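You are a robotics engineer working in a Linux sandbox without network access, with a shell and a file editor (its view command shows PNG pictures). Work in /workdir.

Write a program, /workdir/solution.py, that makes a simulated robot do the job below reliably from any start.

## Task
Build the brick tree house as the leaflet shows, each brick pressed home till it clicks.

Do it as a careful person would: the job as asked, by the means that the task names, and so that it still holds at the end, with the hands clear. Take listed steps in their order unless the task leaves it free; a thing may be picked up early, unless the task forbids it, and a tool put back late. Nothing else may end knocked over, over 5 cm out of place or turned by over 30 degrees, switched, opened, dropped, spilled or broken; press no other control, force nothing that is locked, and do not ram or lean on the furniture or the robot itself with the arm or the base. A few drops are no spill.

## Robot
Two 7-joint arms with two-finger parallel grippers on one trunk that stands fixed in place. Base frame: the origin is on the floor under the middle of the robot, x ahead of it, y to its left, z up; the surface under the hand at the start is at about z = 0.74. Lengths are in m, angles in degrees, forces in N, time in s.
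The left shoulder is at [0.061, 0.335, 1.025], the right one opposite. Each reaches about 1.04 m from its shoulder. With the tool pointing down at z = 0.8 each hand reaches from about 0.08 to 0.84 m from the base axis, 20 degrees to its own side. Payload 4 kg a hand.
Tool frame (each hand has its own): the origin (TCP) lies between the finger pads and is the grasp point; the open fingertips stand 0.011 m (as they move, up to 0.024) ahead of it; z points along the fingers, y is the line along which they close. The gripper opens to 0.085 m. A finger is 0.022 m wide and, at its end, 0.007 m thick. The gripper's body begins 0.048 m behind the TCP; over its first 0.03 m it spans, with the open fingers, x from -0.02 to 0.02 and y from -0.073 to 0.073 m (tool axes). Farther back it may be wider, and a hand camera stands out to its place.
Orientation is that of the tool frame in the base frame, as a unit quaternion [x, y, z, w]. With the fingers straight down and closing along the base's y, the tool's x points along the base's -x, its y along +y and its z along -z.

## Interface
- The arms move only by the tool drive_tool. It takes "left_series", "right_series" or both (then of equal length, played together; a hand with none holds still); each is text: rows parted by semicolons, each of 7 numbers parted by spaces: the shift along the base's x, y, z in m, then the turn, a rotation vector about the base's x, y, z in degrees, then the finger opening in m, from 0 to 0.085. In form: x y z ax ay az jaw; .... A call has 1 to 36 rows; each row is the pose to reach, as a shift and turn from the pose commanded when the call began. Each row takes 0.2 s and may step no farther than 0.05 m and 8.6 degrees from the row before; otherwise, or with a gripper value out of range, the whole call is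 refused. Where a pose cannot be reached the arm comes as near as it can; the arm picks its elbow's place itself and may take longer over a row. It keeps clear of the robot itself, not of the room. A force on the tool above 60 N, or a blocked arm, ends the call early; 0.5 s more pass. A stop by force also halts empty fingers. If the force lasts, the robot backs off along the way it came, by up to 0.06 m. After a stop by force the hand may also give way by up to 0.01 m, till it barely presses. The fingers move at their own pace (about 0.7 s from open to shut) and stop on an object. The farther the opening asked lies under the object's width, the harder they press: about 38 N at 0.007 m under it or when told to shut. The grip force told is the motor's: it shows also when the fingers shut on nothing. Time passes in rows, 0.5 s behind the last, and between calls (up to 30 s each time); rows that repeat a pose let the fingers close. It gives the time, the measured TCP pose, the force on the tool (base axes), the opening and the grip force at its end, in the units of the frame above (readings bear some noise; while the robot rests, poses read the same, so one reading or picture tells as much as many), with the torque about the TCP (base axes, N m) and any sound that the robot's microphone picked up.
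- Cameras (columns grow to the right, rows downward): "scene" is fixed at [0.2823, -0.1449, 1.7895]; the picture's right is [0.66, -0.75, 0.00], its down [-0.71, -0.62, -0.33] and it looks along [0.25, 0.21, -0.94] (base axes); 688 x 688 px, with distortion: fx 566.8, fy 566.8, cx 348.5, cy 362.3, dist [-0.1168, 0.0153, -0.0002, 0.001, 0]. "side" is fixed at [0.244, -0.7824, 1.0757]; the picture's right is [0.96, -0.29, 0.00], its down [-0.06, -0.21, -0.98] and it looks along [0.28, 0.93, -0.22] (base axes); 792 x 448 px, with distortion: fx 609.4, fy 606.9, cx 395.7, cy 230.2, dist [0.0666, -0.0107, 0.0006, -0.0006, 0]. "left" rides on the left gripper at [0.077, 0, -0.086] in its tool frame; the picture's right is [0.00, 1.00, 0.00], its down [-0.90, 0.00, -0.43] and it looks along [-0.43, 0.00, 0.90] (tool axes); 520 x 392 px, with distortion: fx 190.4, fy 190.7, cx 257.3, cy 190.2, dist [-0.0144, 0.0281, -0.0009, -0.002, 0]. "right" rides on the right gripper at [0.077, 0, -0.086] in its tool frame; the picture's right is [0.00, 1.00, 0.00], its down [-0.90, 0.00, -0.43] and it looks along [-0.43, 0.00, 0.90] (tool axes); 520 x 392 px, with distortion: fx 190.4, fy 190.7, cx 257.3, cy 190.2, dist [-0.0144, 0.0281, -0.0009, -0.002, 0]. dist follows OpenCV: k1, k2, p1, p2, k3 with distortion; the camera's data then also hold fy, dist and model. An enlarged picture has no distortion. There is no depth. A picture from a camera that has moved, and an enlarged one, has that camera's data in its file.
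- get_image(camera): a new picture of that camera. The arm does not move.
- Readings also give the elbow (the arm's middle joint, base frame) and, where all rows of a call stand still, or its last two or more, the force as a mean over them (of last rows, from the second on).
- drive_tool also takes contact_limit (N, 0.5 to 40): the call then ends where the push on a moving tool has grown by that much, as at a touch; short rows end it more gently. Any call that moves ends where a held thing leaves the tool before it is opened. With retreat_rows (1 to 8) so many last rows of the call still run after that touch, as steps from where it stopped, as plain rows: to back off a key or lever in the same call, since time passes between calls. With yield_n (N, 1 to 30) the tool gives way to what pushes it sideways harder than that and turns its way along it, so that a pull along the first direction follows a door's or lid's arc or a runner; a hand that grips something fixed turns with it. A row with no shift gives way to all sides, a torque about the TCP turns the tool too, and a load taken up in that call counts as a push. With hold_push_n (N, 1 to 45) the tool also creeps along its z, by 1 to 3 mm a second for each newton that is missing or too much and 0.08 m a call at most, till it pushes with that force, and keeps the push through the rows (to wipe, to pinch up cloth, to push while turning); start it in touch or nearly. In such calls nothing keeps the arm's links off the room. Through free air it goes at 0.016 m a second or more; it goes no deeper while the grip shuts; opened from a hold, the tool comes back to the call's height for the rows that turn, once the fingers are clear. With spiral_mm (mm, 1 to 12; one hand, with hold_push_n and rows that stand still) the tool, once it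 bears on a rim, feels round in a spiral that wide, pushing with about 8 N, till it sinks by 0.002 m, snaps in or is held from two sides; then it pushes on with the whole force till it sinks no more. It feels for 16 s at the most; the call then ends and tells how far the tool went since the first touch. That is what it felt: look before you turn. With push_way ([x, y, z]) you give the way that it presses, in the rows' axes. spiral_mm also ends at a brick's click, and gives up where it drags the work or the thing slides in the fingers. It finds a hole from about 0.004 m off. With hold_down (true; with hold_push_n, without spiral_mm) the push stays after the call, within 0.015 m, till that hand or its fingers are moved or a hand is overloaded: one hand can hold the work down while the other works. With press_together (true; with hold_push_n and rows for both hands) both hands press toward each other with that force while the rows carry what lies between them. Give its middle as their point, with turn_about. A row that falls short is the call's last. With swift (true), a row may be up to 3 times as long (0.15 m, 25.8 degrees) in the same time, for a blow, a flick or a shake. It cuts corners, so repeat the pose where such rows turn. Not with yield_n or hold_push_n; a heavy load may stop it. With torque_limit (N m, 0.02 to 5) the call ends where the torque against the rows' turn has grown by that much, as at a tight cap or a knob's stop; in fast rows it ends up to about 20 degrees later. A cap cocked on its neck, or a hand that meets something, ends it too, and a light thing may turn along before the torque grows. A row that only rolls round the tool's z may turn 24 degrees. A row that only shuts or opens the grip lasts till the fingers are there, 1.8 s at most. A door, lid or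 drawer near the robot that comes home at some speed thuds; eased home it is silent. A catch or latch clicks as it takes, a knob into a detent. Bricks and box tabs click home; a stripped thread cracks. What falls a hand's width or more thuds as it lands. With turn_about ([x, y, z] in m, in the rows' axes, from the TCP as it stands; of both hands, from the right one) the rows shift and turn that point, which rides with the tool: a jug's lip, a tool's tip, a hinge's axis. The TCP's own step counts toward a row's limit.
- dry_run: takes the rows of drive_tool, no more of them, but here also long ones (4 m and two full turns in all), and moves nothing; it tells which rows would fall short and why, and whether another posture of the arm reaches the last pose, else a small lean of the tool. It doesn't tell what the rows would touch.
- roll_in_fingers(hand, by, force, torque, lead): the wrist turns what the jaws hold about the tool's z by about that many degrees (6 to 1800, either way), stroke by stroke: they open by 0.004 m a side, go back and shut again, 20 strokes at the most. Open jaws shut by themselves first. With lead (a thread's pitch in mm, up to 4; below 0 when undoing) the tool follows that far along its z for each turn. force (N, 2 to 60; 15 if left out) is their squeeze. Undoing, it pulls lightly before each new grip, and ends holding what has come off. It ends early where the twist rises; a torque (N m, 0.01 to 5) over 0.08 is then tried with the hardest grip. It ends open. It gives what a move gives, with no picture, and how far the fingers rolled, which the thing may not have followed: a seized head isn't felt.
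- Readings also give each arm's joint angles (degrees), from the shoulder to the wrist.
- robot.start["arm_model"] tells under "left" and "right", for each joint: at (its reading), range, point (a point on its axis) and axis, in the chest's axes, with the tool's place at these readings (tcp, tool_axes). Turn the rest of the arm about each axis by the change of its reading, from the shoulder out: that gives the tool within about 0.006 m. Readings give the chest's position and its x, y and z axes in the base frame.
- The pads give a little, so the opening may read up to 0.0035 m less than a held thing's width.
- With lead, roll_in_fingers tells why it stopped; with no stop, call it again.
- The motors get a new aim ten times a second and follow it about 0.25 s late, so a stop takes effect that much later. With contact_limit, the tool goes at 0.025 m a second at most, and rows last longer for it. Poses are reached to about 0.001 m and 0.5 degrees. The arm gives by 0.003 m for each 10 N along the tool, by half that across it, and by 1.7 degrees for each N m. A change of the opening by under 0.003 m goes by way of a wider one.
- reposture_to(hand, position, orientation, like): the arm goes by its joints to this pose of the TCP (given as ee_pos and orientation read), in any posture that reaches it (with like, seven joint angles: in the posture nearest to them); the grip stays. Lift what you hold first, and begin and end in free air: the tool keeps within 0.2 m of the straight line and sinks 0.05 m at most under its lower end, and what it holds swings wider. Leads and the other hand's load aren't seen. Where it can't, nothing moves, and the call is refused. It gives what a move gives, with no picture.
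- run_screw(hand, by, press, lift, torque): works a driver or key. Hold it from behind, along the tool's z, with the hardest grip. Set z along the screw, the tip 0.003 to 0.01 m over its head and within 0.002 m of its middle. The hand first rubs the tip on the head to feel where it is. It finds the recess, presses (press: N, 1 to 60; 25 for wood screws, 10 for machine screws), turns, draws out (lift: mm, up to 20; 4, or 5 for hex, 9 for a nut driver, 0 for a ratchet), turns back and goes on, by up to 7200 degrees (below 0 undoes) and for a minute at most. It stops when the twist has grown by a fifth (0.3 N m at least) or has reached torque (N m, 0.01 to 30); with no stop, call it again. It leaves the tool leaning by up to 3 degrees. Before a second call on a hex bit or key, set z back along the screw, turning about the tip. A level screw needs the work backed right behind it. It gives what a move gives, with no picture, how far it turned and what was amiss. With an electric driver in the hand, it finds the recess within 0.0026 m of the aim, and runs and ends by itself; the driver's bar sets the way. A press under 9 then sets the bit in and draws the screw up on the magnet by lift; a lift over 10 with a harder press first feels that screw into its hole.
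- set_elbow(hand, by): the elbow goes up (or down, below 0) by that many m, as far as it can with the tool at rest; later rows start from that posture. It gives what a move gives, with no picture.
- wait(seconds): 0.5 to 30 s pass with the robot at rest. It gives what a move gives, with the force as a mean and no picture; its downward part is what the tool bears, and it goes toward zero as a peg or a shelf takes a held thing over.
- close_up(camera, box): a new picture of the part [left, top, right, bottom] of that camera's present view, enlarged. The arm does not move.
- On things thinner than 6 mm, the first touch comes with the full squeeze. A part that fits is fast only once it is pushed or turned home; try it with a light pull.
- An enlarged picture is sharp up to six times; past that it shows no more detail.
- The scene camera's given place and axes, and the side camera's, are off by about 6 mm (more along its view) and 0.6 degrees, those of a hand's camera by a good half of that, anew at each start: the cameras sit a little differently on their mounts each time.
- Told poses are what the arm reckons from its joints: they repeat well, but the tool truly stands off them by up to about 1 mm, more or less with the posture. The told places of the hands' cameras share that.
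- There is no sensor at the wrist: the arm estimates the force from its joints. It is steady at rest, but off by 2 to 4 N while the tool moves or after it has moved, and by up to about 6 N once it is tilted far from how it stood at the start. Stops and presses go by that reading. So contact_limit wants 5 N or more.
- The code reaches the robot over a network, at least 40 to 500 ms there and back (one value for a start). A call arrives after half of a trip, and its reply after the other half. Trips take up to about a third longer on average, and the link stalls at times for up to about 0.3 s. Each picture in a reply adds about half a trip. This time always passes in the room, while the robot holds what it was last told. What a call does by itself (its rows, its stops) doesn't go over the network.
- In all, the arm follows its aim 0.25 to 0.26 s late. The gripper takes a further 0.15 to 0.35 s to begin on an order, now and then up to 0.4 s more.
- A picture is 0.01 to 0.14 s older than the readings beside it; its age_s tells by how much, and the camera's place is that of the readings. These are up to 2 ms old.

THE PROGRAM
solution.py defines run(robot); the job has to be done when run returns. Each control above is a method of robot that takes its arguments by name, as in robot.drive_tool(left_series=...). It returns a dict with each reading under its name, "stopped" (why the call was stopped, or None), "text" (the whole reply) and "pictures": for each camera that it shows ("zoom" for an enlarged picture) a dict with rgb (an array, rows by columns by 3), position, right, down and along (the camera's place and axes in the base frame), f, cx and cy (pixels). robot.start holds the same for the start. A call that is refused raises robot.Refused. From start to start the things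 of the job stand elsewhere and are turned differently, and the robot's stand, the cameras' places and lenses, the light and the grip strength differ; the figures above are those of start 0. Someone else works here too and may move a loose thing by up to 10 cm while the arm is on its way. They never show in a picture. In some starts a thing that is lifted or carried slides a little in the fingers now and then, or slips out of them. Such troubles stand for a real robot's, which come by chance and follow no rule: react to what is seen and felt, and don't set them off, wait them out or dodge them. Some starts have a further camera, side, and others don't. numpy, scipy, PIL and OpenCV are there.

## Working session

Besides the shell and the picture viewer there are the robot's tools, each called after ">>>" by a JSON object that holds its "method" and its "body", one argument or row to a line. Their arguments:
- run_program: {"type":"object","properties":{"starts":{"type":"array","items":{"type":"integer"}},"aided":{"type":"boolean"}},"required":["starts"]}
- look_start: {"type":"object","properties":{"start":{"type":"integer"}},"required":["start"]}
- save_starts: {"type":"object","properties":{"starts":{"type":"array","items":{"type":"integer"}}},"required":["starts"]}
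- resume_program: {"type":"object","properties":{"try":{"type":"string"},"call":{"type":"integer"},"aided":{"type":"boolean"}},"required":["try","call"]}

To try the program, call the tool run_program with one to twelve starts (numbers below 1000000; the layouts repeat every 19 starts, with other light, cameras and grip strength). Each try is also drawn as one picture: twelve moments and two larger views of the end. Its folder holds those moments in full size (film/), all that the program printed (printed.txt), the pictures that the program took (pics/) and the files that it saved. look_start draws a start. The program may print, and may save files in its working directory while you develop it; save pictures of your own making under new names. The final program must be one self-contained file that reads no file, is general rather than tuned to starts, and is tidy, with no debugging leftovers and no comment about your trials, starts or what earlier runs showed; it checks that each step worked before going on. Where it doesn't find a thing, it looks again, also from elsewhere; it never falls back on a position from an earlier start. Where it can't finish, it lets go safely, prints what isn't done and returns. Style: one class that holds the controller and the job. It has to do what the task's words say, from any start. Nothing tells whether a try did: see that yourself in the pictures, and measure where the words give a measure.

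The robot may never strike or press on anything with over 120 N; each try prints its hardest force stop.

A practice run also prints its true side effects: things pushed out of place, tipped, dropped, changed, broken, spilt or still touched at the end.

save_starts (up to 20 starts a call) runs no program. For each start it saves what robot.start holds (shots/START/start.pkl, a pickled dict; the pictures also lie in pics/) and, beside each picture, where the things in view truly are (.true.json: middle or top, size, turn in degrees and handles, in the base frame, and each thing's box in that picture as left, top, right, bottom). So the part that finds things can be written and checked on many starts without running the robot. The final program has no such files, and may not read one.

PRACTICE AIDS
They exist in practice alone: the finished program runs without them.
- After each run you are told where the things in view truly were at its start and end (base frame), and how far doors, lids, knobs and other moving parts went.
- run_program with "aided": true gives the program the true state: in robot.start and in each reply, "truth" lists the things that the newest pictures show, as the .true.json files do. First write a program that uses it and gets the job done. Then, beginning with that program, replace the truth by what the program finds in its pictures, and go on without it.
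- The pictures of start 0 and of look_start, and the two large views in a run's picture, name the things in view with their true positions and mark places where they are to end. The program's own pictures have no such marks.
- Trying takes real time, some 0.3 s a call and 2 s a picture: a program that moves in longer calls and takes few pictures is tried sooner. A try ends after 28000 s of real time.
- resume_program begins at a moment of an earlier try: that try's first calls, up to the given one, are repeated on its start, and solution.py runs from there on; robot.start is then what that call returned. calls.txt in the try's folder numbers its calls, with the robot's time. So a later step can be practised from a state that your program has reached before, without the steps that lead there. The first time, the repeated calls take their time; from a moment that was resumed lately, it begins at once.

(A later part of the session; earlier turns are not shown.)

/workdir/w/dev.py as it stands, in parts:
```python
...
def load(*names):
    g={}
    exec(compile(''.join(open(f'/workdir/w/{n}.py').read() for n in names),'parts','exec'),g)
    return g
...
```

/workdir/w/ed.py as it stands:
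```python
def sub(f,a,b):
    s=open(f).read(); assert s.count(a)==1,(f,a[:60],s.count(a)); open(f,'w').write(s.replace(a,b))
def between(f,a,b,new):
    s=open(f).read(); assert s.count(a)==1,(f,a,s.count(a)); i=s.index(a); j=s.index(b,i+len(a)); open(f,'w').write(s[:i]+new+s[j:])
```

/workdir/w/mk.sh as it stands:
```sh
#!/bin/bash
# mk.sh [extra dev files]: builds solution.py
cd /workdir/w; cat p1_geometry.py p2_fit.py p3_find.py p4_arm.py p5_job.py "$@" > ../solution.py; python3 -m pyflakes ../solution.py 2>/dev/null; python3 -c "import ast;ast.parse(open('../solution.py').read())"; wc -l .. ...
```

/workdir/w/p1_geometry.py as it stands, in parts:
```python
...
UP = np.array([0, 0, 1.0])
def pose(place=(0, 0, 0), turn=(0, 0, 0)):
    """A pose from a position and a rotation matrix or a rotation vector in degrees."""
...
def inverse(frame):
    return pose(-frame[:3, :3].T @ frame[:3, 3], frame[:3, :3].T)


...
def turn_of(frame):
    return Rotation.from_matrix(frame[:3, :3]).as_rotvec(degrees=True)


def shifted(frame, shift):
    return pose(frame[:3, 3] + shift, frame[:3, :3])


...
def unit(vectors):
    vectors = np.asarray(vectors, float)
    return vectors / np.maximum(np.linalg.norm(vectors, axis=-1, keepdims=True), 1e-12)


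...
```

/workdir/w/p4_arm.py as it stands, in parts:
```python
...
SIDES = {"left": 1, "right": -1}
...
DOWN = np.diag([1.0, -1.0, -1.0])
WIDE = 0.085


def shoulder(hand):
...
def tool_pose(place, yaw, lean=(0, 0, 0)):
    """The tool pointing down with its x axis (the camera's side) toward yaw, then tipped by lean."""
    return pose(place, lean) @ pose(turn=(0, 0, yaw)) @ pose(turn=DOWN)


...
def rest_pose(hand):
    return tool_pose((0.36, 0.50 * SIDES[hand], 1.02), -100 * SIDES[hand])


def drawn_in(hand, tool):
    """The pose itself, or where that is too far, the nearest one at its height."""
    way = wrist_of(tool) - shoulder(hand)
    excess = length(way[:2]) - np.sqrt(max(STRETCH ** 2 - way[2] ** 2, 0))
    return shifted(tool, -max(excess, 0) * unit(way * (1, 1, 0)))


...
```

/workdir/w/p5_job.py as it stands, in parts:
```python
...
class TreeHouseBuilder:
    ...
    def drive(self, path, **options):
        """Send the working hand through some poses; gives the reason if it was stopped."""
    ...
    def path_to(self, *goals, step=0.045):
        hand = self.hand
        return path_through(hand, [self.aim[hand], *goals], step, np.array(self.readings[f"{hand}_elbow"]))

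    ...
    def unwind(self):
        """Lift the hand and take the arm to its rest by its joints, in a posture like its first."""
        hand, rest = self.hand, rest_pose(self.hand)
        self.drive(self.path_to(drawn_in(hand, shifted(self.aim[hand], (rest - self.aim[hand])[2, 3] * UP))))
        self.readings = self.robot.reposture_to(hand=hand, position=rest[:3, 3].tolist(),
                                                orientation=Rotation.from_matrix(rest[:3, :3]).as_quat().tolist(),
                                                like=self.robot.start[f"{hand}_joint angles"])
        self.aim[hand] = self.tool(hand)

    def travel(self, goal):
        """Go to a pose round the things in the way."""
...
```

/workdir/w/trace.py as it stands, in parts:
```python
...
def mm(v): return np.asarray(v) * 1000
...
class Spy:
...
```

```bash
cd /workdir; python3 - <<'P'
import pickle,glob,numpy as np
for s in sorted(int(p.split('/')[1]) for p in glob.glob('shots/*/start.pkl')):
    d=pickle.load(open(f'shots/{s}/start.pkl','rb'))
    print(s, d['left_joint angles'], d['right_joint angles'], np.round(d['left_ee_pos'],2), np.round(d['right_ee_pos'],2))
for h in ('left','right'):
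    print(h); print(d['arm_model'][h])
P
head -30 runs/021_start43/trace.txt | cut -c1-250; head -20 runs/021_start43/calls.txt | cut -c1-200
```

```text
0 [6.0, 31.7, -28.9, 74.8, 15.1, 77.2, 145.4] [-35.4, 32.5, -75.9, 83.0, 31.4, 88.4, 141.1] [0.53 0.13 1.01] [ 0.48 -0.26  1.07]
1 [-1.5, 13.8, -31.0, 86.5, 7.1, 81.7, 150.2] [-15.8, 14.8, -47.5, 88.0, 11.0, 81.8, 147.8] [0.42 0.18 1.08] [ 0.42 -0.19  1.08]
2 [-3.0, 11.5, -29.7, 86.2, 5.7, 83.7, 153.2] [-2.6, 19.5, -39.5, 86.9, 12.5, 78.0, 142.2] [0.42 0.19 1.09] [ 0.44 -0.15  1.05]
3 [-11.1, 25.7, -36.2, 88.9, 15.7, 70.7, 152.1] [-16.6, 15.1, -49.3, 85.9, 11.4, 84.1, 147.3] [0.49 0.23 0.99] [ 0.42 -0.19  1.09]
4 [-22.0, 23.5, -49.8, 81.1, 17.9, 83.5, 152.6] [1.7, 20.5, -37.0, 83.4, 12.5, 80.2, 140.9] [0.48 0.25 1.07] [ 0.44 -0.13  1.06]
5 [-45.9, 25.9, -74.6, 87.4, 25.0, 85.7, 150.9] [9.1, 19.5, -28.6, 76.7, 9.2, 86.0, 143.0] [0.45 0.31 1.08] [ 0.44 -0.12  1.09]
6 [-44.9, 39.3, -91.6, 87.9, 39.4, 92.5, 134.9] [14.7, 24.9, -27.4, 80.4, 11.4, 77.5, 137.6] [0.46 0.3  1.06] [ 0.45 -0.08  1.03]
7 [-27.7, 19.2, -66.2, 86.8, 17.6, 85.4, 141.4] [-14.7, 29.9, -51.1, 79.6, 23.1, 81.2, 143.9] [0.41 0.2  1.09] [ 0.5  -0.2   1.04]
8 [-15.3, 28.6, -49.5, 80.5, 21.6, 80.7, 145.7] [-14.7, 31.8, -49.9, 85.8, 24.8, 73.9, 142.2] [0.5  0.21 1.04] [ 0.5  -0.2   0.99]
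9 [-13.2, 33.9, -52.0, 83.3, 26.9, 75.8, 139.4] [-22.1, 31.7, -59.4, 84.5, 27.5, 79.3, 141.4] [0.51 0.19 0.99] [ 0.5  -0.22  1.02]
10 [-11.0, 12.8, -39.3, 89.3, 8.2, 80.8, 151.0] [-8.6, 32.6, -46.6, 80.3, 23.7, 77.1, 141.3] [0.42 0.2  1.08] [ 0.52 -0.17  1.  ]
11 [3.1, 22.6, -37.8, 83.9, 13.9, 78.2, 138.4] [-12.7, 29.3, -48.5, 78.5, 21.7, 81.7, 144.9] [0.44 0.12 1.04] [ 0.51 -0.2   1.04]
12 [-1.2, 16.1, -33.6, 87.1, 9.0, 79.5, 147.1] [-28.9, 22.2, -71.2, 87.1, 21.1, 85.6, 137.4] [0.43 0.16 1.06] [ 0.42 -0.2   1.09]
13 [-11.5, 26.7, -40.1, 85.3, 17.5, 74.3, 149.6] [-14.7, 30.8, -51.5, 80.8, 24.0, 79.8, 143.0] [0.5  0.22 1.01] [ 0.51 -0.2   1.03]
14 [-2.4, 12.0, -29.1, 88.5, 5.9, 81.1, 152.9] [-15.8, 16.3, -49.8, 87.7, 12.5, 81.8, 145.5] [0.42 0.19 1.08] [ 0.42 -0.19  1.08]
15 [9.1, 19.9, -29.0, 76.8, 9.5, 85.7, 142.5] [-14.9, 29.8, -50.2, 81.2, 22.7, 79.5, 144.2] [0.44 0.12 1.09] [ 0.5  -0.2   1.03]
16 [-19.7, 21.6, -42.4, 86.1, 14.7, 78.1, 156.2] [1.9, 21.0, -37.6, 82.8, 12.8, 80.5, 140.3] [0.48 0.26 1.04] [ 0.44 -0.13  1.06]
17 [13.5, 19.2, -22.4, 78.1, 7.3, 84.1, 144.5] [-29.8, 33.3, -58.2, 84.1, 28.4, 78.3, 150.2] [0.44 0.12 1.08] [ 0.52 -0.29  1.01]
18 [-21.4, 29.6, -54.7, 86.3, 24.5, 76.8, 144.6] [-19.2, 33.2, -56.5, 86.3, 28.1, 75.7, 140.0] [0.49 0.23 1.01] [ 0.5  -0.21  1.  ]
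left
{'at': [-21.36, 29.62, -54.7, 86.26, 24.48, 76.8, 144.56], 'range': [[-175.0, 175.0], [-126.0, 126.0], [-175.0, 175.0], [2.0, 145.0], [-175.0, 175.0], [-117.0, 117.0], [-175.0, 175.0]], 'point': [[0.06, 0.33, -0.1284], [0.058, 0.335, 0.0], [0.1526, 0.3788, 0.1829], [0.2465, 0.4116, 0.3683], [0.409, 0.2889, 0.3233], [0.493, 0.229, 0.2991], [0.4929, 0.2289, 0.1317]], 'axis': [[0.0, 0.0, -1.0], [-0.3642, 0.9313, 0.0], [0.4603, 0.18, 0.8693], [0.4503, 0.7966, -0.4034], [0.7934, -0.5642, -0.2284], [0.5795, 0.815, 0.0], [0.0, 0.0001, -1.0]], 'slides': [False, False, False, False, False, False, False], 'tcp': [0.4929, 0.2289, -0.0104], 'tool_axes': [[-1.0, -0.0004, 0.0], [-0.0004, 1.0, 0.0001], [0.0, 0.0001, -1.0]]}
right
{'at': [-19.18, 33.16, -56.48, 86.29, 28.09, 75.7, 140.05], 'range': [[-175.0, 175.0], [-126.0, 126.0], [-175.0, 175.0], [2.0, 145.0], [-175.0, 175.0], [-117.0, 117.0], [-175.0, 175.0]], 'point': [[0.06, -0.33, -0.1284], [0.0582, -0.3351, 0.0], [0.1648, -0.3789, 0.1761], [0.2705, -0.4119, 0.3551], [0.4222, -0.2774, 0.3065], [0.5007, -0.2113, 0.2803], [0.5006, -0.2113, 0.1129]], 'axis': [[0.0, 0.0, 1.0], [0.3286, 0.9445, 0.0], [-0.5166, 0.1797, -0.8371], [-0.4777, 0.7509, 0.456], [-0.7426, -0.6225, 0.2472], [-0.6425, 0.7663, -0.0003], [-0.0001, 0.0004, 1.0]], 'slides': [False, False, False, False, False, False, False], 'tcp': [0.5007, -0.2113, -0.0292], 'tool_axes': [[-1.0, -0.0004, -0.0001], [-0.0004, 1.0, -0.0004], [0.0001, -0.0004, -1.0]]}
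   10 c6      pic 0 survey right [570.  10. 751.] 0.32
   12 c9      pic 1 survey right [740.  10. 751.] 0.32
   15 c12     pic 2 survey right [ 740. -240.  751.] 0.32
   18 c15     pic 3 survey right [ 570. -240.  751.] 0.32
   26 c20     pic 4 survey left [570. 260. 751.] 0.32
   28 c23     pic 5 survey left [740. 260. 751.] 0.32
   31 c26     pic 6 survey left [740. 510. 751.] 0.32
   34 c29     pic 7 survey left [570. 510. 751.] 0.32
   34 c29      fresh: red 2x2@[488 135 761] tilt0 yaw35 m0.79; orange 2x8@[629 103 754] tilt0 yaw86 m0.72; blue slope@[557 -89 761] tilt0 yaw-63 m0.71; red 2x4@[508   5 761] tilt0 yaw132 m0.67 | missing 12
   34 c29      fresh: green 2x2@[786 -77 761] tilt0 yaw27 m0.82; orange 2x8@[627 103 754] tilt0 yaw87 m0.72; brown 2x2@[787  59 761] tilt0 yaw82 m0.66 | missing 10
   34 c29      fresh: light green 2x4@[ 628 -155  761] tilt0 yaw170 m0.56 | missing 9
   34 c29      fresh: blue slope@[557 -87 761] tilt0 yaw-63 m0.80; light green 2x4@[ 630 -155  761] tilt0 yaw170 m0.69 | missing 9
   34 c29      fresh: red 2x2@[487 132 761] tilt0 yaw35 m0.75; green 2x6@[514 398 761] tilt0 yaw101 m0.73; brown 2x2@[547 306 761] tilt0 yaw46 m0.69; brown 2x2@[560 222 761] tilt0 yaw32 m0.68; brown 2x2@[455 304 755] tilt23 yaw55 m0.65 | missing 5
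   34 c29      fresh: blue slope@[570 467 761] tilt0 yaw-159 m0.76; orange 2x8@[627 101 754] tilt0 yaw87 m0.74 | missing 3
   34 c29      fresh: blue slope@[570 466 761] tilt0 yaw-158 m0.74; brown 2x2@[652 560 761] tilt0 yaw87 m0.71; yellow 2x2@[718 453 761] tilt0 yaw77 m0.67 | missing 1
   34 c29      fresh: blue slope@[571 466 761] tilt0 yaw-159 m0.75; brown 2x2@[455 303 755] tilt23 yaw55 m0.74; green 2x6@[514 397 761] tilt0 yaw101 m0.70; brown 2x2@[558 647 761] tilt0 yaw5 m0.70; brown 2x2@[653 560 761] tilt0 yaw87 m0.67 | missing 
   34 c29   board [652.9 247.7 751. ] [0.  0.  0.5] plate base plate@[725 251 754] tilt0 yaw8 m0.68 missing []
   69 c32     pic 8 calibrate left [571. 466. 761.] 0.16
   74 c35     pic 9 calibrate left [571. 466. 761.] 0.16
   78 c38     pic 10 calibrate left [571. 466. 761.] 0.16
   78 c38   offset left [0.2 1.  0.3]
   93 c45     pic 11 calibrate right [557. -87. 761.] 0.16
   97 c48     pic 12 calibrate right [557. -87. 761.] 0.16
  102 c51     pic 13 calibrate right [557. -87. 761.] 0.16
  102 c51   offset right [-0.5  1.   2.5]
  106 c54     !! UNWIND left hand would fall short: row 25 (row 25: joint 1 at its end (1 is at the shoulder); short by 0.005 m and 2.0 degrees; another posture of the arm reaches the last pose) [94.4, -53.1, 67.6, 105.2, 48.1, 97.8, 69.9]
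  109 c57   !! find_plate RuntimeError("the left hand wouldn't get there")
  109 c57     FREE None 0.0853 [ 360.3  500.3 1020.1] None None
  115 c62     pic 14 find_plate left [725. 251. 754.] 0.3
  115 c62      plate fit 0.72 rim 0.82 n 2196 moved [-1.2 -1.5 -0.2] [-0.3  0.3  0.1]
1 0.2 s dry_run
2 3.1 s drive_tool
3 3.4 s dry_run
4 8.5 s drive_tool
5 9.7 s drive_tool
6 9.9 s close_up
7 10.3 s dry_run
8 12.1 s drive_tool
9 12.3 s close_up
10 12.8 s dry_run
11 15.0 s drive_tool
12 15.3 s close_up
13 15.7 s dry_run
14 17.5 s drive_tool
15 17.8 s close_up
16 18.2 s dry_run
17 21.8 s drive_tool
18 22.0 s dry_run
19 25.6 s drive_tool
20 25.8 s close_up
```

>>> {"method": "save_starts", "body": {
  "starts": [43]
}}

```text
shots/43: start.pkl, pics/000_scene.true.json, pics/000_right.true.json, pics/000_left.true.json, pics/000_side.true.json
```

```bash
cd /workdir; python3 - <<'P'
import pickle,glob,numpy as np
d=pickle.load(open(f'shots/43/start.pkl','rb'))
print(d['left_joint angles'], d['right_joint angles'], np.round(d['left_ee_pos'],2), np.round(d['right_ee_pos'],2), d['left_elbow'])
P
sed -n 50,62p runs/021_start43/calls.txt; sed -n 200,234p runs/021_start43/calls.txt; sed -n 150,172p runs/021_start43/trace.txt | cut -c1-250; grep -h UNWIND runs/02[01]_*/trace.txt | wc -l;  grep -c UNWIND runs/02[01]_*/trace.txt
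```

```text
[133.6, -46.4, 80.2, 93.0, 45.6, 94.9, 127.1] [11.5, 19.6, -25.7, 76.8, 8.4, 85.5, 143.5] [0.46 0.29 1.04] [ 0.44 -0.12  1.09] [0.2752, 0.54, 1.319]
50 101.9 s drive_tool
51 102.1 s close_up
52 102.6 s dry_run
53 105.9 s drive_tool
54 106.2 s dry_run
55 107.1 s drive_tool
56 108.9 s reposture_to
57 109.1 s dry_run
58 110.1 s drive_tool
59 111.4 s drive_tool
60 111.6 s dry_run
61 114.7 s drive_tool
62 114.9 s close_up
200 310.1 s dry_run
201 311.5 s drive_tool
202 311.7 s close_up
203 312.7 s dry_run
204 314.2 s drive_tool
205 321.1 s reposture_to
206 321.3 s dry_run
207 322.3 s drive_tool
208 323.6 s drive_tool
209 324.0 s dry_run
210 324.9 s drive_tool
211 325.9 s reposture_to
212 326.1 s dry_run
213 327.1 s drive_tool
214 328.4 s drive_tool
215 328.8 s dry_run
216 329.8 s drive_tool
217 330.7 s reposture_to
218 331.0 s dry_run
219 331.9 s drive_tool
220 333.2 s drive_tool
221 333.7 s dry_run
222 334.6 s drive_tool
223 335.5 s reposture_to
224 335.8 s dry_run
225 336.7 s drive_tool
226 338.1 s drive_tool
227 338.5 s dry_run
228 339.4 s drive_tool
229 340.4 s reposture_to
230 340.6 s dry_run
231 341.5 s drive_tool
232 342.9 s drive_tool
233 343.1 s dry_run
234 344.2 s drive_tool
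  282 c181     fresh: orange 2x8@[625 100 754] tilt0 yaw86 m0.75 | missing 0
  282 c181  TAKE orange 2x8@[625 100 754] tilt0 yaw86 m0.75 left lean 0 gripcost 0.0 cost 0.2 open 0.048 SEAT 4
  295 c189    pic 35 align left [664. 231. 816.] 0.16
  295 c189     held scores 0.76 0.76 0.75 0.63 0.53 0.75 moved(tool axes) [-0.4  1.3  0.5] [-0.1  0.1  0. ]
  295 c189     plate fit 0.58 rim 0.62 n 805 moved [ 0.1 -0.1  0.1] [ 0.  -0.3 -0.1]
  295 c189     GAUGE align 4 off(tool xy) -0.88 1.08 beside 1.60 above 30.35 30.75 turn [ 0.  -0.2 -0.3]
  298 c190     drive engage left to [657.4 230.7 827.2] err [-0.3  0.3  0.2] 0.3deg F [0.1, 0.1, -0.1] T [0.02, 0.12, -0.12] w 0.0316 J   []
  300 c191     drive engage left to [654.8 230.5 820.4] err [ 0.4 -0.3  3.4] 0.2deg F [0.6, 0.8, 3.9] T [-0.02, 0.28, -0.07] w 0.0316 J   []
  300 c192    pic 36 engage left [665. 232. 789.] 0.16
  300 c192     held scores 0.78 0.78 0.78 0.79 0.78 0.77 moved(tool axes) [-0.5 -0.3 -0.3] [-0.2  0.1  0.2]
  300 c192     plate fit 0.73 rim 0.78 n 806 moved [-0. -0. -0.] [ 0.1 -0.4 -0.2]
  300 c192     GAUGE engage 4 off(tool xy) 0.21 -0.01 beside 0.26 above 3.30 4.24 turn [-0.2 -0.5  0.1]
  300 c192    press seat [655.4 230.4 820. ]
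  302 c193     drive press left to [653.9 230.7 817.2] err [ 1.2 -0.4  6.5] 0.2deg F [-0.2, 0.2, 7.8] T [-0.03, 0.42, -0.03] w 0.0316 J   []
  303 c194     drive press left to [653.  230.8 813.2] err [ 2.1 -0.6 10.3] 0.2deg F [0.0, 0.9, 12.2] T [-0.05, 0.48, -0.11] w 0.0316 J   []
  305 c195     drive press left to [652.2 231.  809.2] err [ 2.7 -1.  13.8] 0.6deg F [-0.2, 0.6, 17.2] T [-0.13, 0.45, -0.17] w 0.0316 J   []
  306 c196     drive press left to [651.3 231.1 805.2] err [ 3.6 -0.9 15.2] 1.0deg F [0.1, 0.8, 19.0] T [0.05, 0.22, -0.08] w 0.0316 J   ['heard: click']
  307 c197     drive press left to [655.4 230.4 818.4] err [ 0.2 -0.3  1.8] 0.5deg F [-1.3, 0.6, 2.1] T [0.09, -0.06, -0.17] w 0.0316 J   []
  307 c197    PRESSED 4 sunk -0.4 F 19 grip 34.0 clicked
  312 c202    pic 37 proud left [654. 229. 799.] 0.19
  312 c202     plate fit 0.55 rim 0.54 n 1588 moved [-1.4  5.6  0.4] [-0.3  0.2  0.1]
  312 c202    PROUD 4 -0.06 scores ['0.72', '0.73'] clicks 5 real 631 cpu 54
  312 c203    !! UNWIND left hand would fall short: row 6, 7 (row 6: joint 1 at its end (1 is at the shoulder); short by 0.025 m and 5.0 degrees; another posture of the arm reaches the last pose) [167.3, -53.9, 130.9, 62.8, 38.9, 78.6, -38.2]
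6
runs/020_start38/trace.txt:0
runs/020_start39/trace.txt:0
runs/020_start40/trace.txt:0
runs/020_start46/trace.txt:0
runs/021_start41/trace.txt:0
runs/021_start42/trace.txt:0
runs/021_start43/trace.txt:6
runs/021_start47/trace.txt:0
runs/021_start48/trace.txt:0
runs/021_start50/trace.txt:0
runs/021_start51/trace.txt:0
runs/021_start57/trace.txt:0
runs/021_start58/trace.txt:0
runs/021_start59/trace.txt:0
```

>>> {"method": "save_starts", "body": {
  "starts": [1000,1001,1002,1003,1004,1005,1006,1007,1008,1009,1010,1011,1012,1013,1014,1015,1016,1017,1018,1019]
}}

```text
shots/1000: start.pkl, pics/000_scene.true.json, pics/000_right.true.json, pics/000_left.true.json, pics/000_side.true.json
shots/1001: start.pkl, pics/000_scene.true.json, pics/000_right.true.json, pics/000_left.true.json, pics/000_side.true.json
shots/1002: start.pkl, pics/000_scene.true.json, pics/000_right.true.json, pics/000_left.true.json, pics/000_side.true.json
shots/1003: start.pkl, pics/000_scene.true.json, pics/000_right.true.json, pics/000_left.true.json, pics/000_side.true.json
shots/1004: start.pkl, pics/000_scene.true.json, pics/000_right.true.json, pics/000_left.true.json, pics/000_side.true.json
shots/1005: start.pkl, pics/000_scene.true.json, pics/000_right.true.json, pics/000_left.true.json, pics/000_side.true.json
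shots/1006: start.pkl, pics/000_scene.true.json, pics/000_right.true.json, pics/000_left.true.json, pics/000_side.true.json
shots/1007: start.pkl, pics/000_scene.true.json, pics/000_right.true.json, pics/000_left.true.json, pics/000_side.true.json
shots/1008: start.pkl, pics/000_scene.true.json, pics/000_right.true.json, pics/000_left.true.json, pics/000_side.true.json
shots/1009: start.pkl, pics/000_scene.true.json, pics/000_right.true.json, pics/000_left.true.json, pics/000_side.true.json
shots/1010: start.pkl, pics/000_scene.true.json, pics/000_right.true.json, pics/000_left.true.json, pics/000_side.true.json
shots/1011: start.pkl, pics/000_scene.true.json, pics/000_right.true.json, pics/000_left.true.json, pics/000_side.true.json
shots/1012: start.pkl, pics/000_scene.true.json, pics/000_right.true.json, pics/000_left.true.json, pics/000_side.true.json
shots/1013: start.pkl, pics/000_scene.true.json, pics/000_right.true.json, pics/000_left.true.json, pics/000_side.true.json
shots/1014: start.pkl, pics/000_scene.true.json, pics/000_right.true.json, pics/000_left.true.json, pics/000_side.true.json
shots/1015: start.pkl, pics/000_scene.true.json, pics/000_right.true.json, pics/000_left.true.json, pics/000_side.true.json
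shots/1016: start.pkl, pics/000_scene.true.json, pics/000_right.true.json, pics/000_left.true.json, pics/000_side.true.json
shots/1017: start.pkl, pics/000_scene.true.json, pics/000_right.true.json, pics/000_left.true.json, pics/000_side.true.json
shots/1018: start.pkl, pics/000_scene.true.json, pics/000_right.true.json, pics/000_left.true.json, pics/000_side.true.json
shots/1019: start.pkl, pics/000_scene.true.json, pics/000_right.true.json, pics/000_left.true.json, pics/000_side.true.json
```

>>> {"method": "save_starts", "body": {
  "starts": [1020,1021,1022,1023,1024,1025,1026,1027,1028,1029,1030,1031,1032,1033,1034,1035,1036,1037,1038,1039]
}}

```text
shots/1020: start.pkl, pics/000_scene.true.json, pics/000_right.true.json, pics/000_left.true.json, pics/000_side.true.json
shots/1021: start.pkl, pics/000_scene.true.json, pics/000_right.true.json, pics/000_left.true.json, pics/000_side.true.json
shots/1022: start.pkl, pics/000_scene.true.json, pics/000_right.true.json, pics/000_left.true.json, pics/000_side.true.json
shots/1023: start.pkl, pics/000_scene.true.json, pics/000_right.true.json, pics/000_left.true.json, pics/000_side.true.json
shots/1024: start.pkl, pics/000_scene.true.json, pics/000_right.true.json, pics/000_left.true.json, pics/000_side.true.json
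shots/1025: start.pkl, pics/000_scene.true.json, pics/000_right.true.json, pics/000_left.true.json, pics/000_side.true.json
shots/1026: start.pkl, pics/000_scene.true.json, pics/000_right.true.json, pics/000_left.true.json, pics/000_side.true.json
shots/1027: start.pkl, pics/000_scene.true.json, pics/000_right.true.json, pics/000_left.true.json, pics/000_side.true.json
shots/1028: start.pkl, pics/000_scene.true.json, pics/000_right.true.json, pics/000_left.true.json, pics/000_side.true.json
shots/1029: start.pkl, pics/000_scene.true.json, pics/000_right.true.json, pics/000_left.true.json, pics/000_side.true.json
shots/1030: start.pkl, pics/000_scene.true.json, pics/000_right.true.json, pics/000_left.true.json, pics/000_side.true.json
shots/1031: start.pkl, pics/000_scene.true.json, pics/000_right.true.json, pics/000_left.true.json, pics/000_side.true.json
shots/1032: start.pkl, pics/000_scene.true.json, pics/000_right.true.json, pics/000_left.true.json, pics/000_side.true.json
shots/1033: start.pkl, pics/000_scene.true.json, pics/000_right.true.json, pics/000_left.true.json, pics/000_side.true.json
shots/1034: start.pkl, pics/000_scene.true.json, pics/000_right.true.json, pics/000_left.true.json, pics/000_side.true.json
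shots/1035: start.pkl, pics/000_scene.true.json, pics/000_right.true.json, pics/000_left.true.json, pics/000_side.true.json
shots/1036: start.pkl, pics/000_scene.true.json, pics/000_right.true.json, pics/000_left.true.json, pics/000_side.true.json
shots/1037: start.pkl, pics/000_scene.true.json, pics/000_right.true.json, pics/000_left.true.json, pics/000_side.true.json
shots/1038: start.pkl, pics/000_scene.true.json, pics/000_right.true.json, pics/000_left.true.json, pics/000_side.true.json
shots/1039: start.pkl, pics/000_scene.true.json, pics/000_right.true.json, pics/000_left.true.json, pics/000_side.true.json
```

```bash
cd /workdir; python3 - <<'P'
import pickle,glob,numpy as np
for s in sorted(int(p.split('/')[1]) for p in glob.glob('shots/*/start.pkl')):
    if s<1000: continue
    d=pickle.load(open(f'shots/{s}/start.pkl','rb'))
    print(s, s%19, np.round(d['left_joint angles']).astype(int), np.round(d['right_joint angles']).astype(int), np.round(d['chest position'],3))
P
```

```text
1000 12 [ -6  22 -27  85  10  76 158] [-14  17 -47  89  12  80 145] [-0.    -0.     1.025]
1001 13 [-27  37 -72  85  35  83 135] [ -7  32 -43  80  21  77 143] [-0.     0.     1.025]
1002 14 [ -1  23 -44  84  16  79 137] [-37  39 -81  91  39  83 134] [0.    0.    1.025]
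1003 15 [ -9  27 -37  86  16  73 150] [-24  31 -64  80  28  86 142] [ 0.    -0.     1.025]
1004 16 [-14  18 -32  82  10  83 161] [-24  29 -60  82  25  83 145] [-0.    -0.     1.025]
1005 17 [ 17  23 -22  79   8  80 141] [  40   28   63   94  -26   74 -152] [-0.    -0.     1.025]
1006 18 [-41  33 -70  86  31  82 150] [ -1  21 -41  83  14  81 140] [-0.    -0.     1.025]
1007 0 [ -3  20 -42  84  14  81 140] [ -8  18 -44  88  13  78 143] [-0.     0.     1.025]
1008 1 [  4  12 -23  85   5  84 153] [-15  31 -51  82  24  78 143] [ 0.    -0.     1.025]
1009 2 [-29  27 -59  87  23  80 148] [-11  30 -49  77  23  83 143] [-0.     0.     1.025]
1010 3 [-28  23 -54  84  19  83 153] [ -1  21 -41  82  14  82 140] [0.    0.    1.025]
1011 4 [  29   23   55   77  -19   89 -156] [  5  18 -32  80  10  84 144] [0.    0.    1.025]
1012 5 [-41  41 -79  78  40  92 147] [ 11  23 -30  80  12  79 139] [-0.     0.     1.025]
1013 6 [-33  19 -70  88  18  86 142] [  4  34 -36  73  20  79 141] [-0.     0.     1.025]
1014 7 [-30  43 -67  78  39  84 145] [ -5  30 -41  75  19  82 145] [-0.    -0.     1.025]
1015 8 [  1  31 -32  80  16  74 146] [-33  21 -73  89  20  85 140] [0.    0.    1.025]
1016 9 [-20  24 -47  84  18  79 152] [  0  21 -40  80  14  84 140] [0.    0.    1.025]
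1017 10 [  8  16 -23  86   7  79 148] [-33  34 -70  90  32  79 139] [ 0.    -0.     1.025]
1018 11 [ -1  14 -31  85   7  83 150] [-27  32 -66  82  29  85 141] [-0.     0.     1.025]
1019 12 [  1  17 -33  81   9  85 146] [ -8  18 -44  87  13  80 143] [-0.    -0.     1.025]
1020 13 [ -2  12 -28  87   6  83 153] [-13  32 -51  83  25  77 141] [ 0.    -0.     1.025]
1021 14 [-10  32 -49  79  24  80 142] [-32  33 -70  88  31  81 140] [-0.    -0.     1.025]
1022 15 [-10  26 -41  78  17  82 149] [-41  36 -82  88  35  87 138] [ 0.    -0.     1.025]
1023 16 [135 -46  80  91  45  96 128] [  4  18 -32  80  10  84 144] [0.    0.    1.025]
1024 17 [ 14  23 -26  81  10  79 140] [-45  36 -86  89  36  88 139] [-0.    -0.     1.025]
1025 18 [-32  29 -64  89  26  79 146] [ 10  24 -31  83  12  77 138] [ 0.    -0.     1.025]
1026 0 [-12  22 -54  82  18  85 137] [-17  32 -56  81  27  80 141] [-0.    -0.     1.025]
1027 1 [-12  33 -49  83  25  75 140] [-26  30 -60  88  27  77 143] [-0.     0.     1.025]
1028 2 [ -7  21 -27  89  10  72 159] [ -1  19 -38  83  11  82 143] [-0.     0.     1.025]
1029 3 [-10  24 -35  87  14  73 154] [-14  32 -50  83  24  77 142] [ 0.    -0.     1.025]
1030 4 [ -7  20 -27  82   9  80 160] [ 11  21 -27  77   9  84 142] [-0.    -0.     1.025]
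1031 5 [-13  15 -26  82   6  85 167] [  0  33 -38  75  20  79 142] [0.    0.    1.025]
1032 6 [-46  38 -87  92  38  86 136] [ 22  23 -16  79   6  78 142] [0.    0.    1.025]
1033 7 [ -6  20 -24  88   8  73 162] [-27  32 -68  79  29  89 141] [-0.     0.     1.025]
1034 8 [ -9  25 -36  84  15  76 152] [-15  31 -49  86  24  74 143] [-0.    -0.     1.025]
1035 9 [ -9  19 -29  80   9  83 160] [-13  16 -48  83  12  85 146] [ 0.    -0.     1.025]
1036 10 [-28  19 -66  87  18  85 142] [-19  19 -56  88  16  82 142] [-0.    -0.     1.025]
1037 11 [  3  19 -35  79  11  85 143] [ -7  19 -44  83  13  84 142] [-0.    -0.     1.025]
1038 12 [-10  26 -40  81  17  79 150] [-39  37 -82  89  37  86 136] [-0.     0.     1.025]
1039 13 [ -5  30 -39  78  18  79 146] [-31  34 -69  90  32  79 139] [ 0.    -0.     1.025]
```

```bash
cd /workdir/w; cat > t11.py <<'P'
import pickle, sys, numpy as np
sys.path.insert(0,'..')
exec(open('p1_geometry.py').read()+open('p2_fit.py').read()+open('p3_find.py').read()+open('p4_arm.py').read())
from scipy.optimize import least_squares
d=pickle.load(open('../shots/0/start.pkl','rb'))
def fk(m,q):
    T=np.eye(4)
    for p,a,q0,qq in zip(m['point'],m['axis'],m['at'],q):
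        T=T@pose(p)@pose(turn=unit(a)*(qq-q0))@pose(-np.array(p))
    return shifted(T@pose(m['tcp'],np.array(m['tool_axes']).T),(0,0,1.025))
for h in SIDES:
    m=d['arm_model'][h]; goal=rest_pose(h)
    for j3 in (-20,-40,-60,-80,-100):
        def res(q):
            T=fk(m,q); return np.r_[(T-goal)[:3,3]*100, turn_of(inverse(T)@goal), q[2]-j3]
        r=least_squares(res,[-50,20,j3,100,15,80,90]); print(h,np.round(r.x).astype(int),round(r.cost,3))
P
python3 t11.py; cat e9.py; cat e_drop.py
```

```text
left [-47   8 -20 104   3  69 126] 0.0
left [-64  10 -40 103   7  69 122] 0.0
left [-79  15 -60 103  13  70 115] 0.0
left [-88  24 -80 103  25  74 102] 0.0
left [-153  -21 -100  103  -22   75  158] 0.0
right [-47   8 -20 104   3  69 126] 0.0
right [-64  10 -40 103   7  69 122] 0.0
right [-79  15 -60 103  13  70 115] 0.0
right [-88  24 -80 103  25  74 102] 0.0
right [-153  -21 -100  103  -22   75  158] 0.0

def run(robot):
    b = B(Spy(robot)); b.hand = h = 'left'
    def dry(*goals):
        path = b.path_to(*goals); aim = b.aim[h]; path = path[::-1][::-(-len(path) // 36)][::-1]
        series = ";".join(" ".join(f"{value:.5f}" for value in (*(row - aim)[:3, 3], *turn_of(row @ inverse(aim)), 0.085)) for row in path)
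        t = time.time(); r = robot.dry_run(left_series=series); print(len(path), '%.1fs' % (time.time() - t), [k[:30] for k in r], r['text'])
    dry(tool_pose((0.95, 0.3, 0.85), 0))
    dry(tool_pose((0.80, 0.3, 1.0), 0), tool_pose((0.75, 0.3, 0.8), 0))
    dry(tool_pose((0.511, 0.544, 0.95), -149, (15, -26, 0)), tool_pose((0.511, 0.544, 0.79), -149, (15, -26, 0)))
    dry(tool_pose((0.6, 0.3, 0.9), -140))
    dry(tool_pose((0.36, 0.50, 1.02), -100))
    b.park(); print(b.readings['left_joint angles'], b.readings['clock'])
    b.use('right'); b.park(); print(b.readings['right_joint angles'], b.readings['clock'])

# ======== experiment: let each part fall once over the model
RNG = np.random.default_rng(int(abs(time.time()) % 1e6)); DROPPED = set(); _al = B.align
def _align(s):
    seat = _al(s)
    if s.built not in DROPPED and s.built in (1, 3, 5, 6, 7, 9, 10, 11, 12, 13, 14):
        DROPPED.add(s.built); off = RNG.uniform(-1, 1, 2) * (0.012 if RNG.random() < 0.6 else 0.035)
        s.move(shifted(s.aim[s.hand], (0, 0, 0.02 if np.abs(off).max() > 0.012 else 0)))
        s.move(shifted(s.aim[s.hand], (*off, 0)))
        say(s, '!! DROP', s.held.kind, mm(off)); s.set_jaw(s.held.width + 0.016)
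    return seat
B.align = _align
MAX_TROUBLES = 6
```

```bash
cd /workdir/w; python3 - <<'P'
from ed import *
sub('p4_arm.py','WIDE = 0.085\n','WIDE = 0.085\nREST_JOINTS = [-79, 15, -60, 103, 13, 70, 115]  # either arm at its rest, with the elbow up and a little out\n')
sub('p5_job.py','''"""Lift the hand and take the arm to its rest by its joints, in a posture like its first."""''','''"""Lift the hand and take the arm to its rest by its joints, out of whatever posture it is in."""''')
sub('p5_job.py','''        self.drive(self.path_to(drawn_in(hand, shifted(self.aim[hand], (rest - self.aim[hand])[2, 3] * UP))))
        self.readings = self.robot.reposture_to(hand=hand, position=rest[:3, 3].tolist(),
                                                orientation=Rotation.from_matrix(rest[:3, :3]).as_quat().tolist(),
                                                like=self.robot.start[f"{hand}_joint angles"])
''','''        self.drive(self.path_to(drawn_in(hand, shifted(self.aim[hand], (rest - self.aim[hand])[2, 3] * UP))))
        self.readings = self.robot.reposture_to(hand=hand, position=rest[:3, 3].tolist(), like=REST_JOINTS,
                                                orientation=Rotation.from_matrix(rest[:3, :3]).as_quat().tolist())
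''')
P
cat > e10.py <<'P'

def run(robot):
    b = B(Spy(robot))
    def J(tag): print(tag, '%.0fs' % b.readings['clock'], np.round(b.readings[b.hand + '_joint angles']).astype(int), mm(b.readings[b.hand + '_elbow']), b.readings['stopped'])
    for h in SIDES:
        b.hand = h; J('start ' + h)
        try: b.unwind(); J('unwound')
        except robot.Refused as e: print('REFUSED', e)
    for h in SIDES:
        b.hand = h
        for p, yaw in (((0.6, 0.0, 0.85), 0), ((0.55, 0.55, 0.85), 90), ((0.5, -0.1, 0.85), -120)):
            try: b.travel(tool_pose(np.array(p) * (1, SIDES[h], 1), yaw * SIDES[h])); J(str(p))
            except RuntimeError as e: print(e)
        b.travel(rest_pose(h)); J('rest')
P
./mk.sh trace.py e10.py
```

```text
1829 ../solution.py
```

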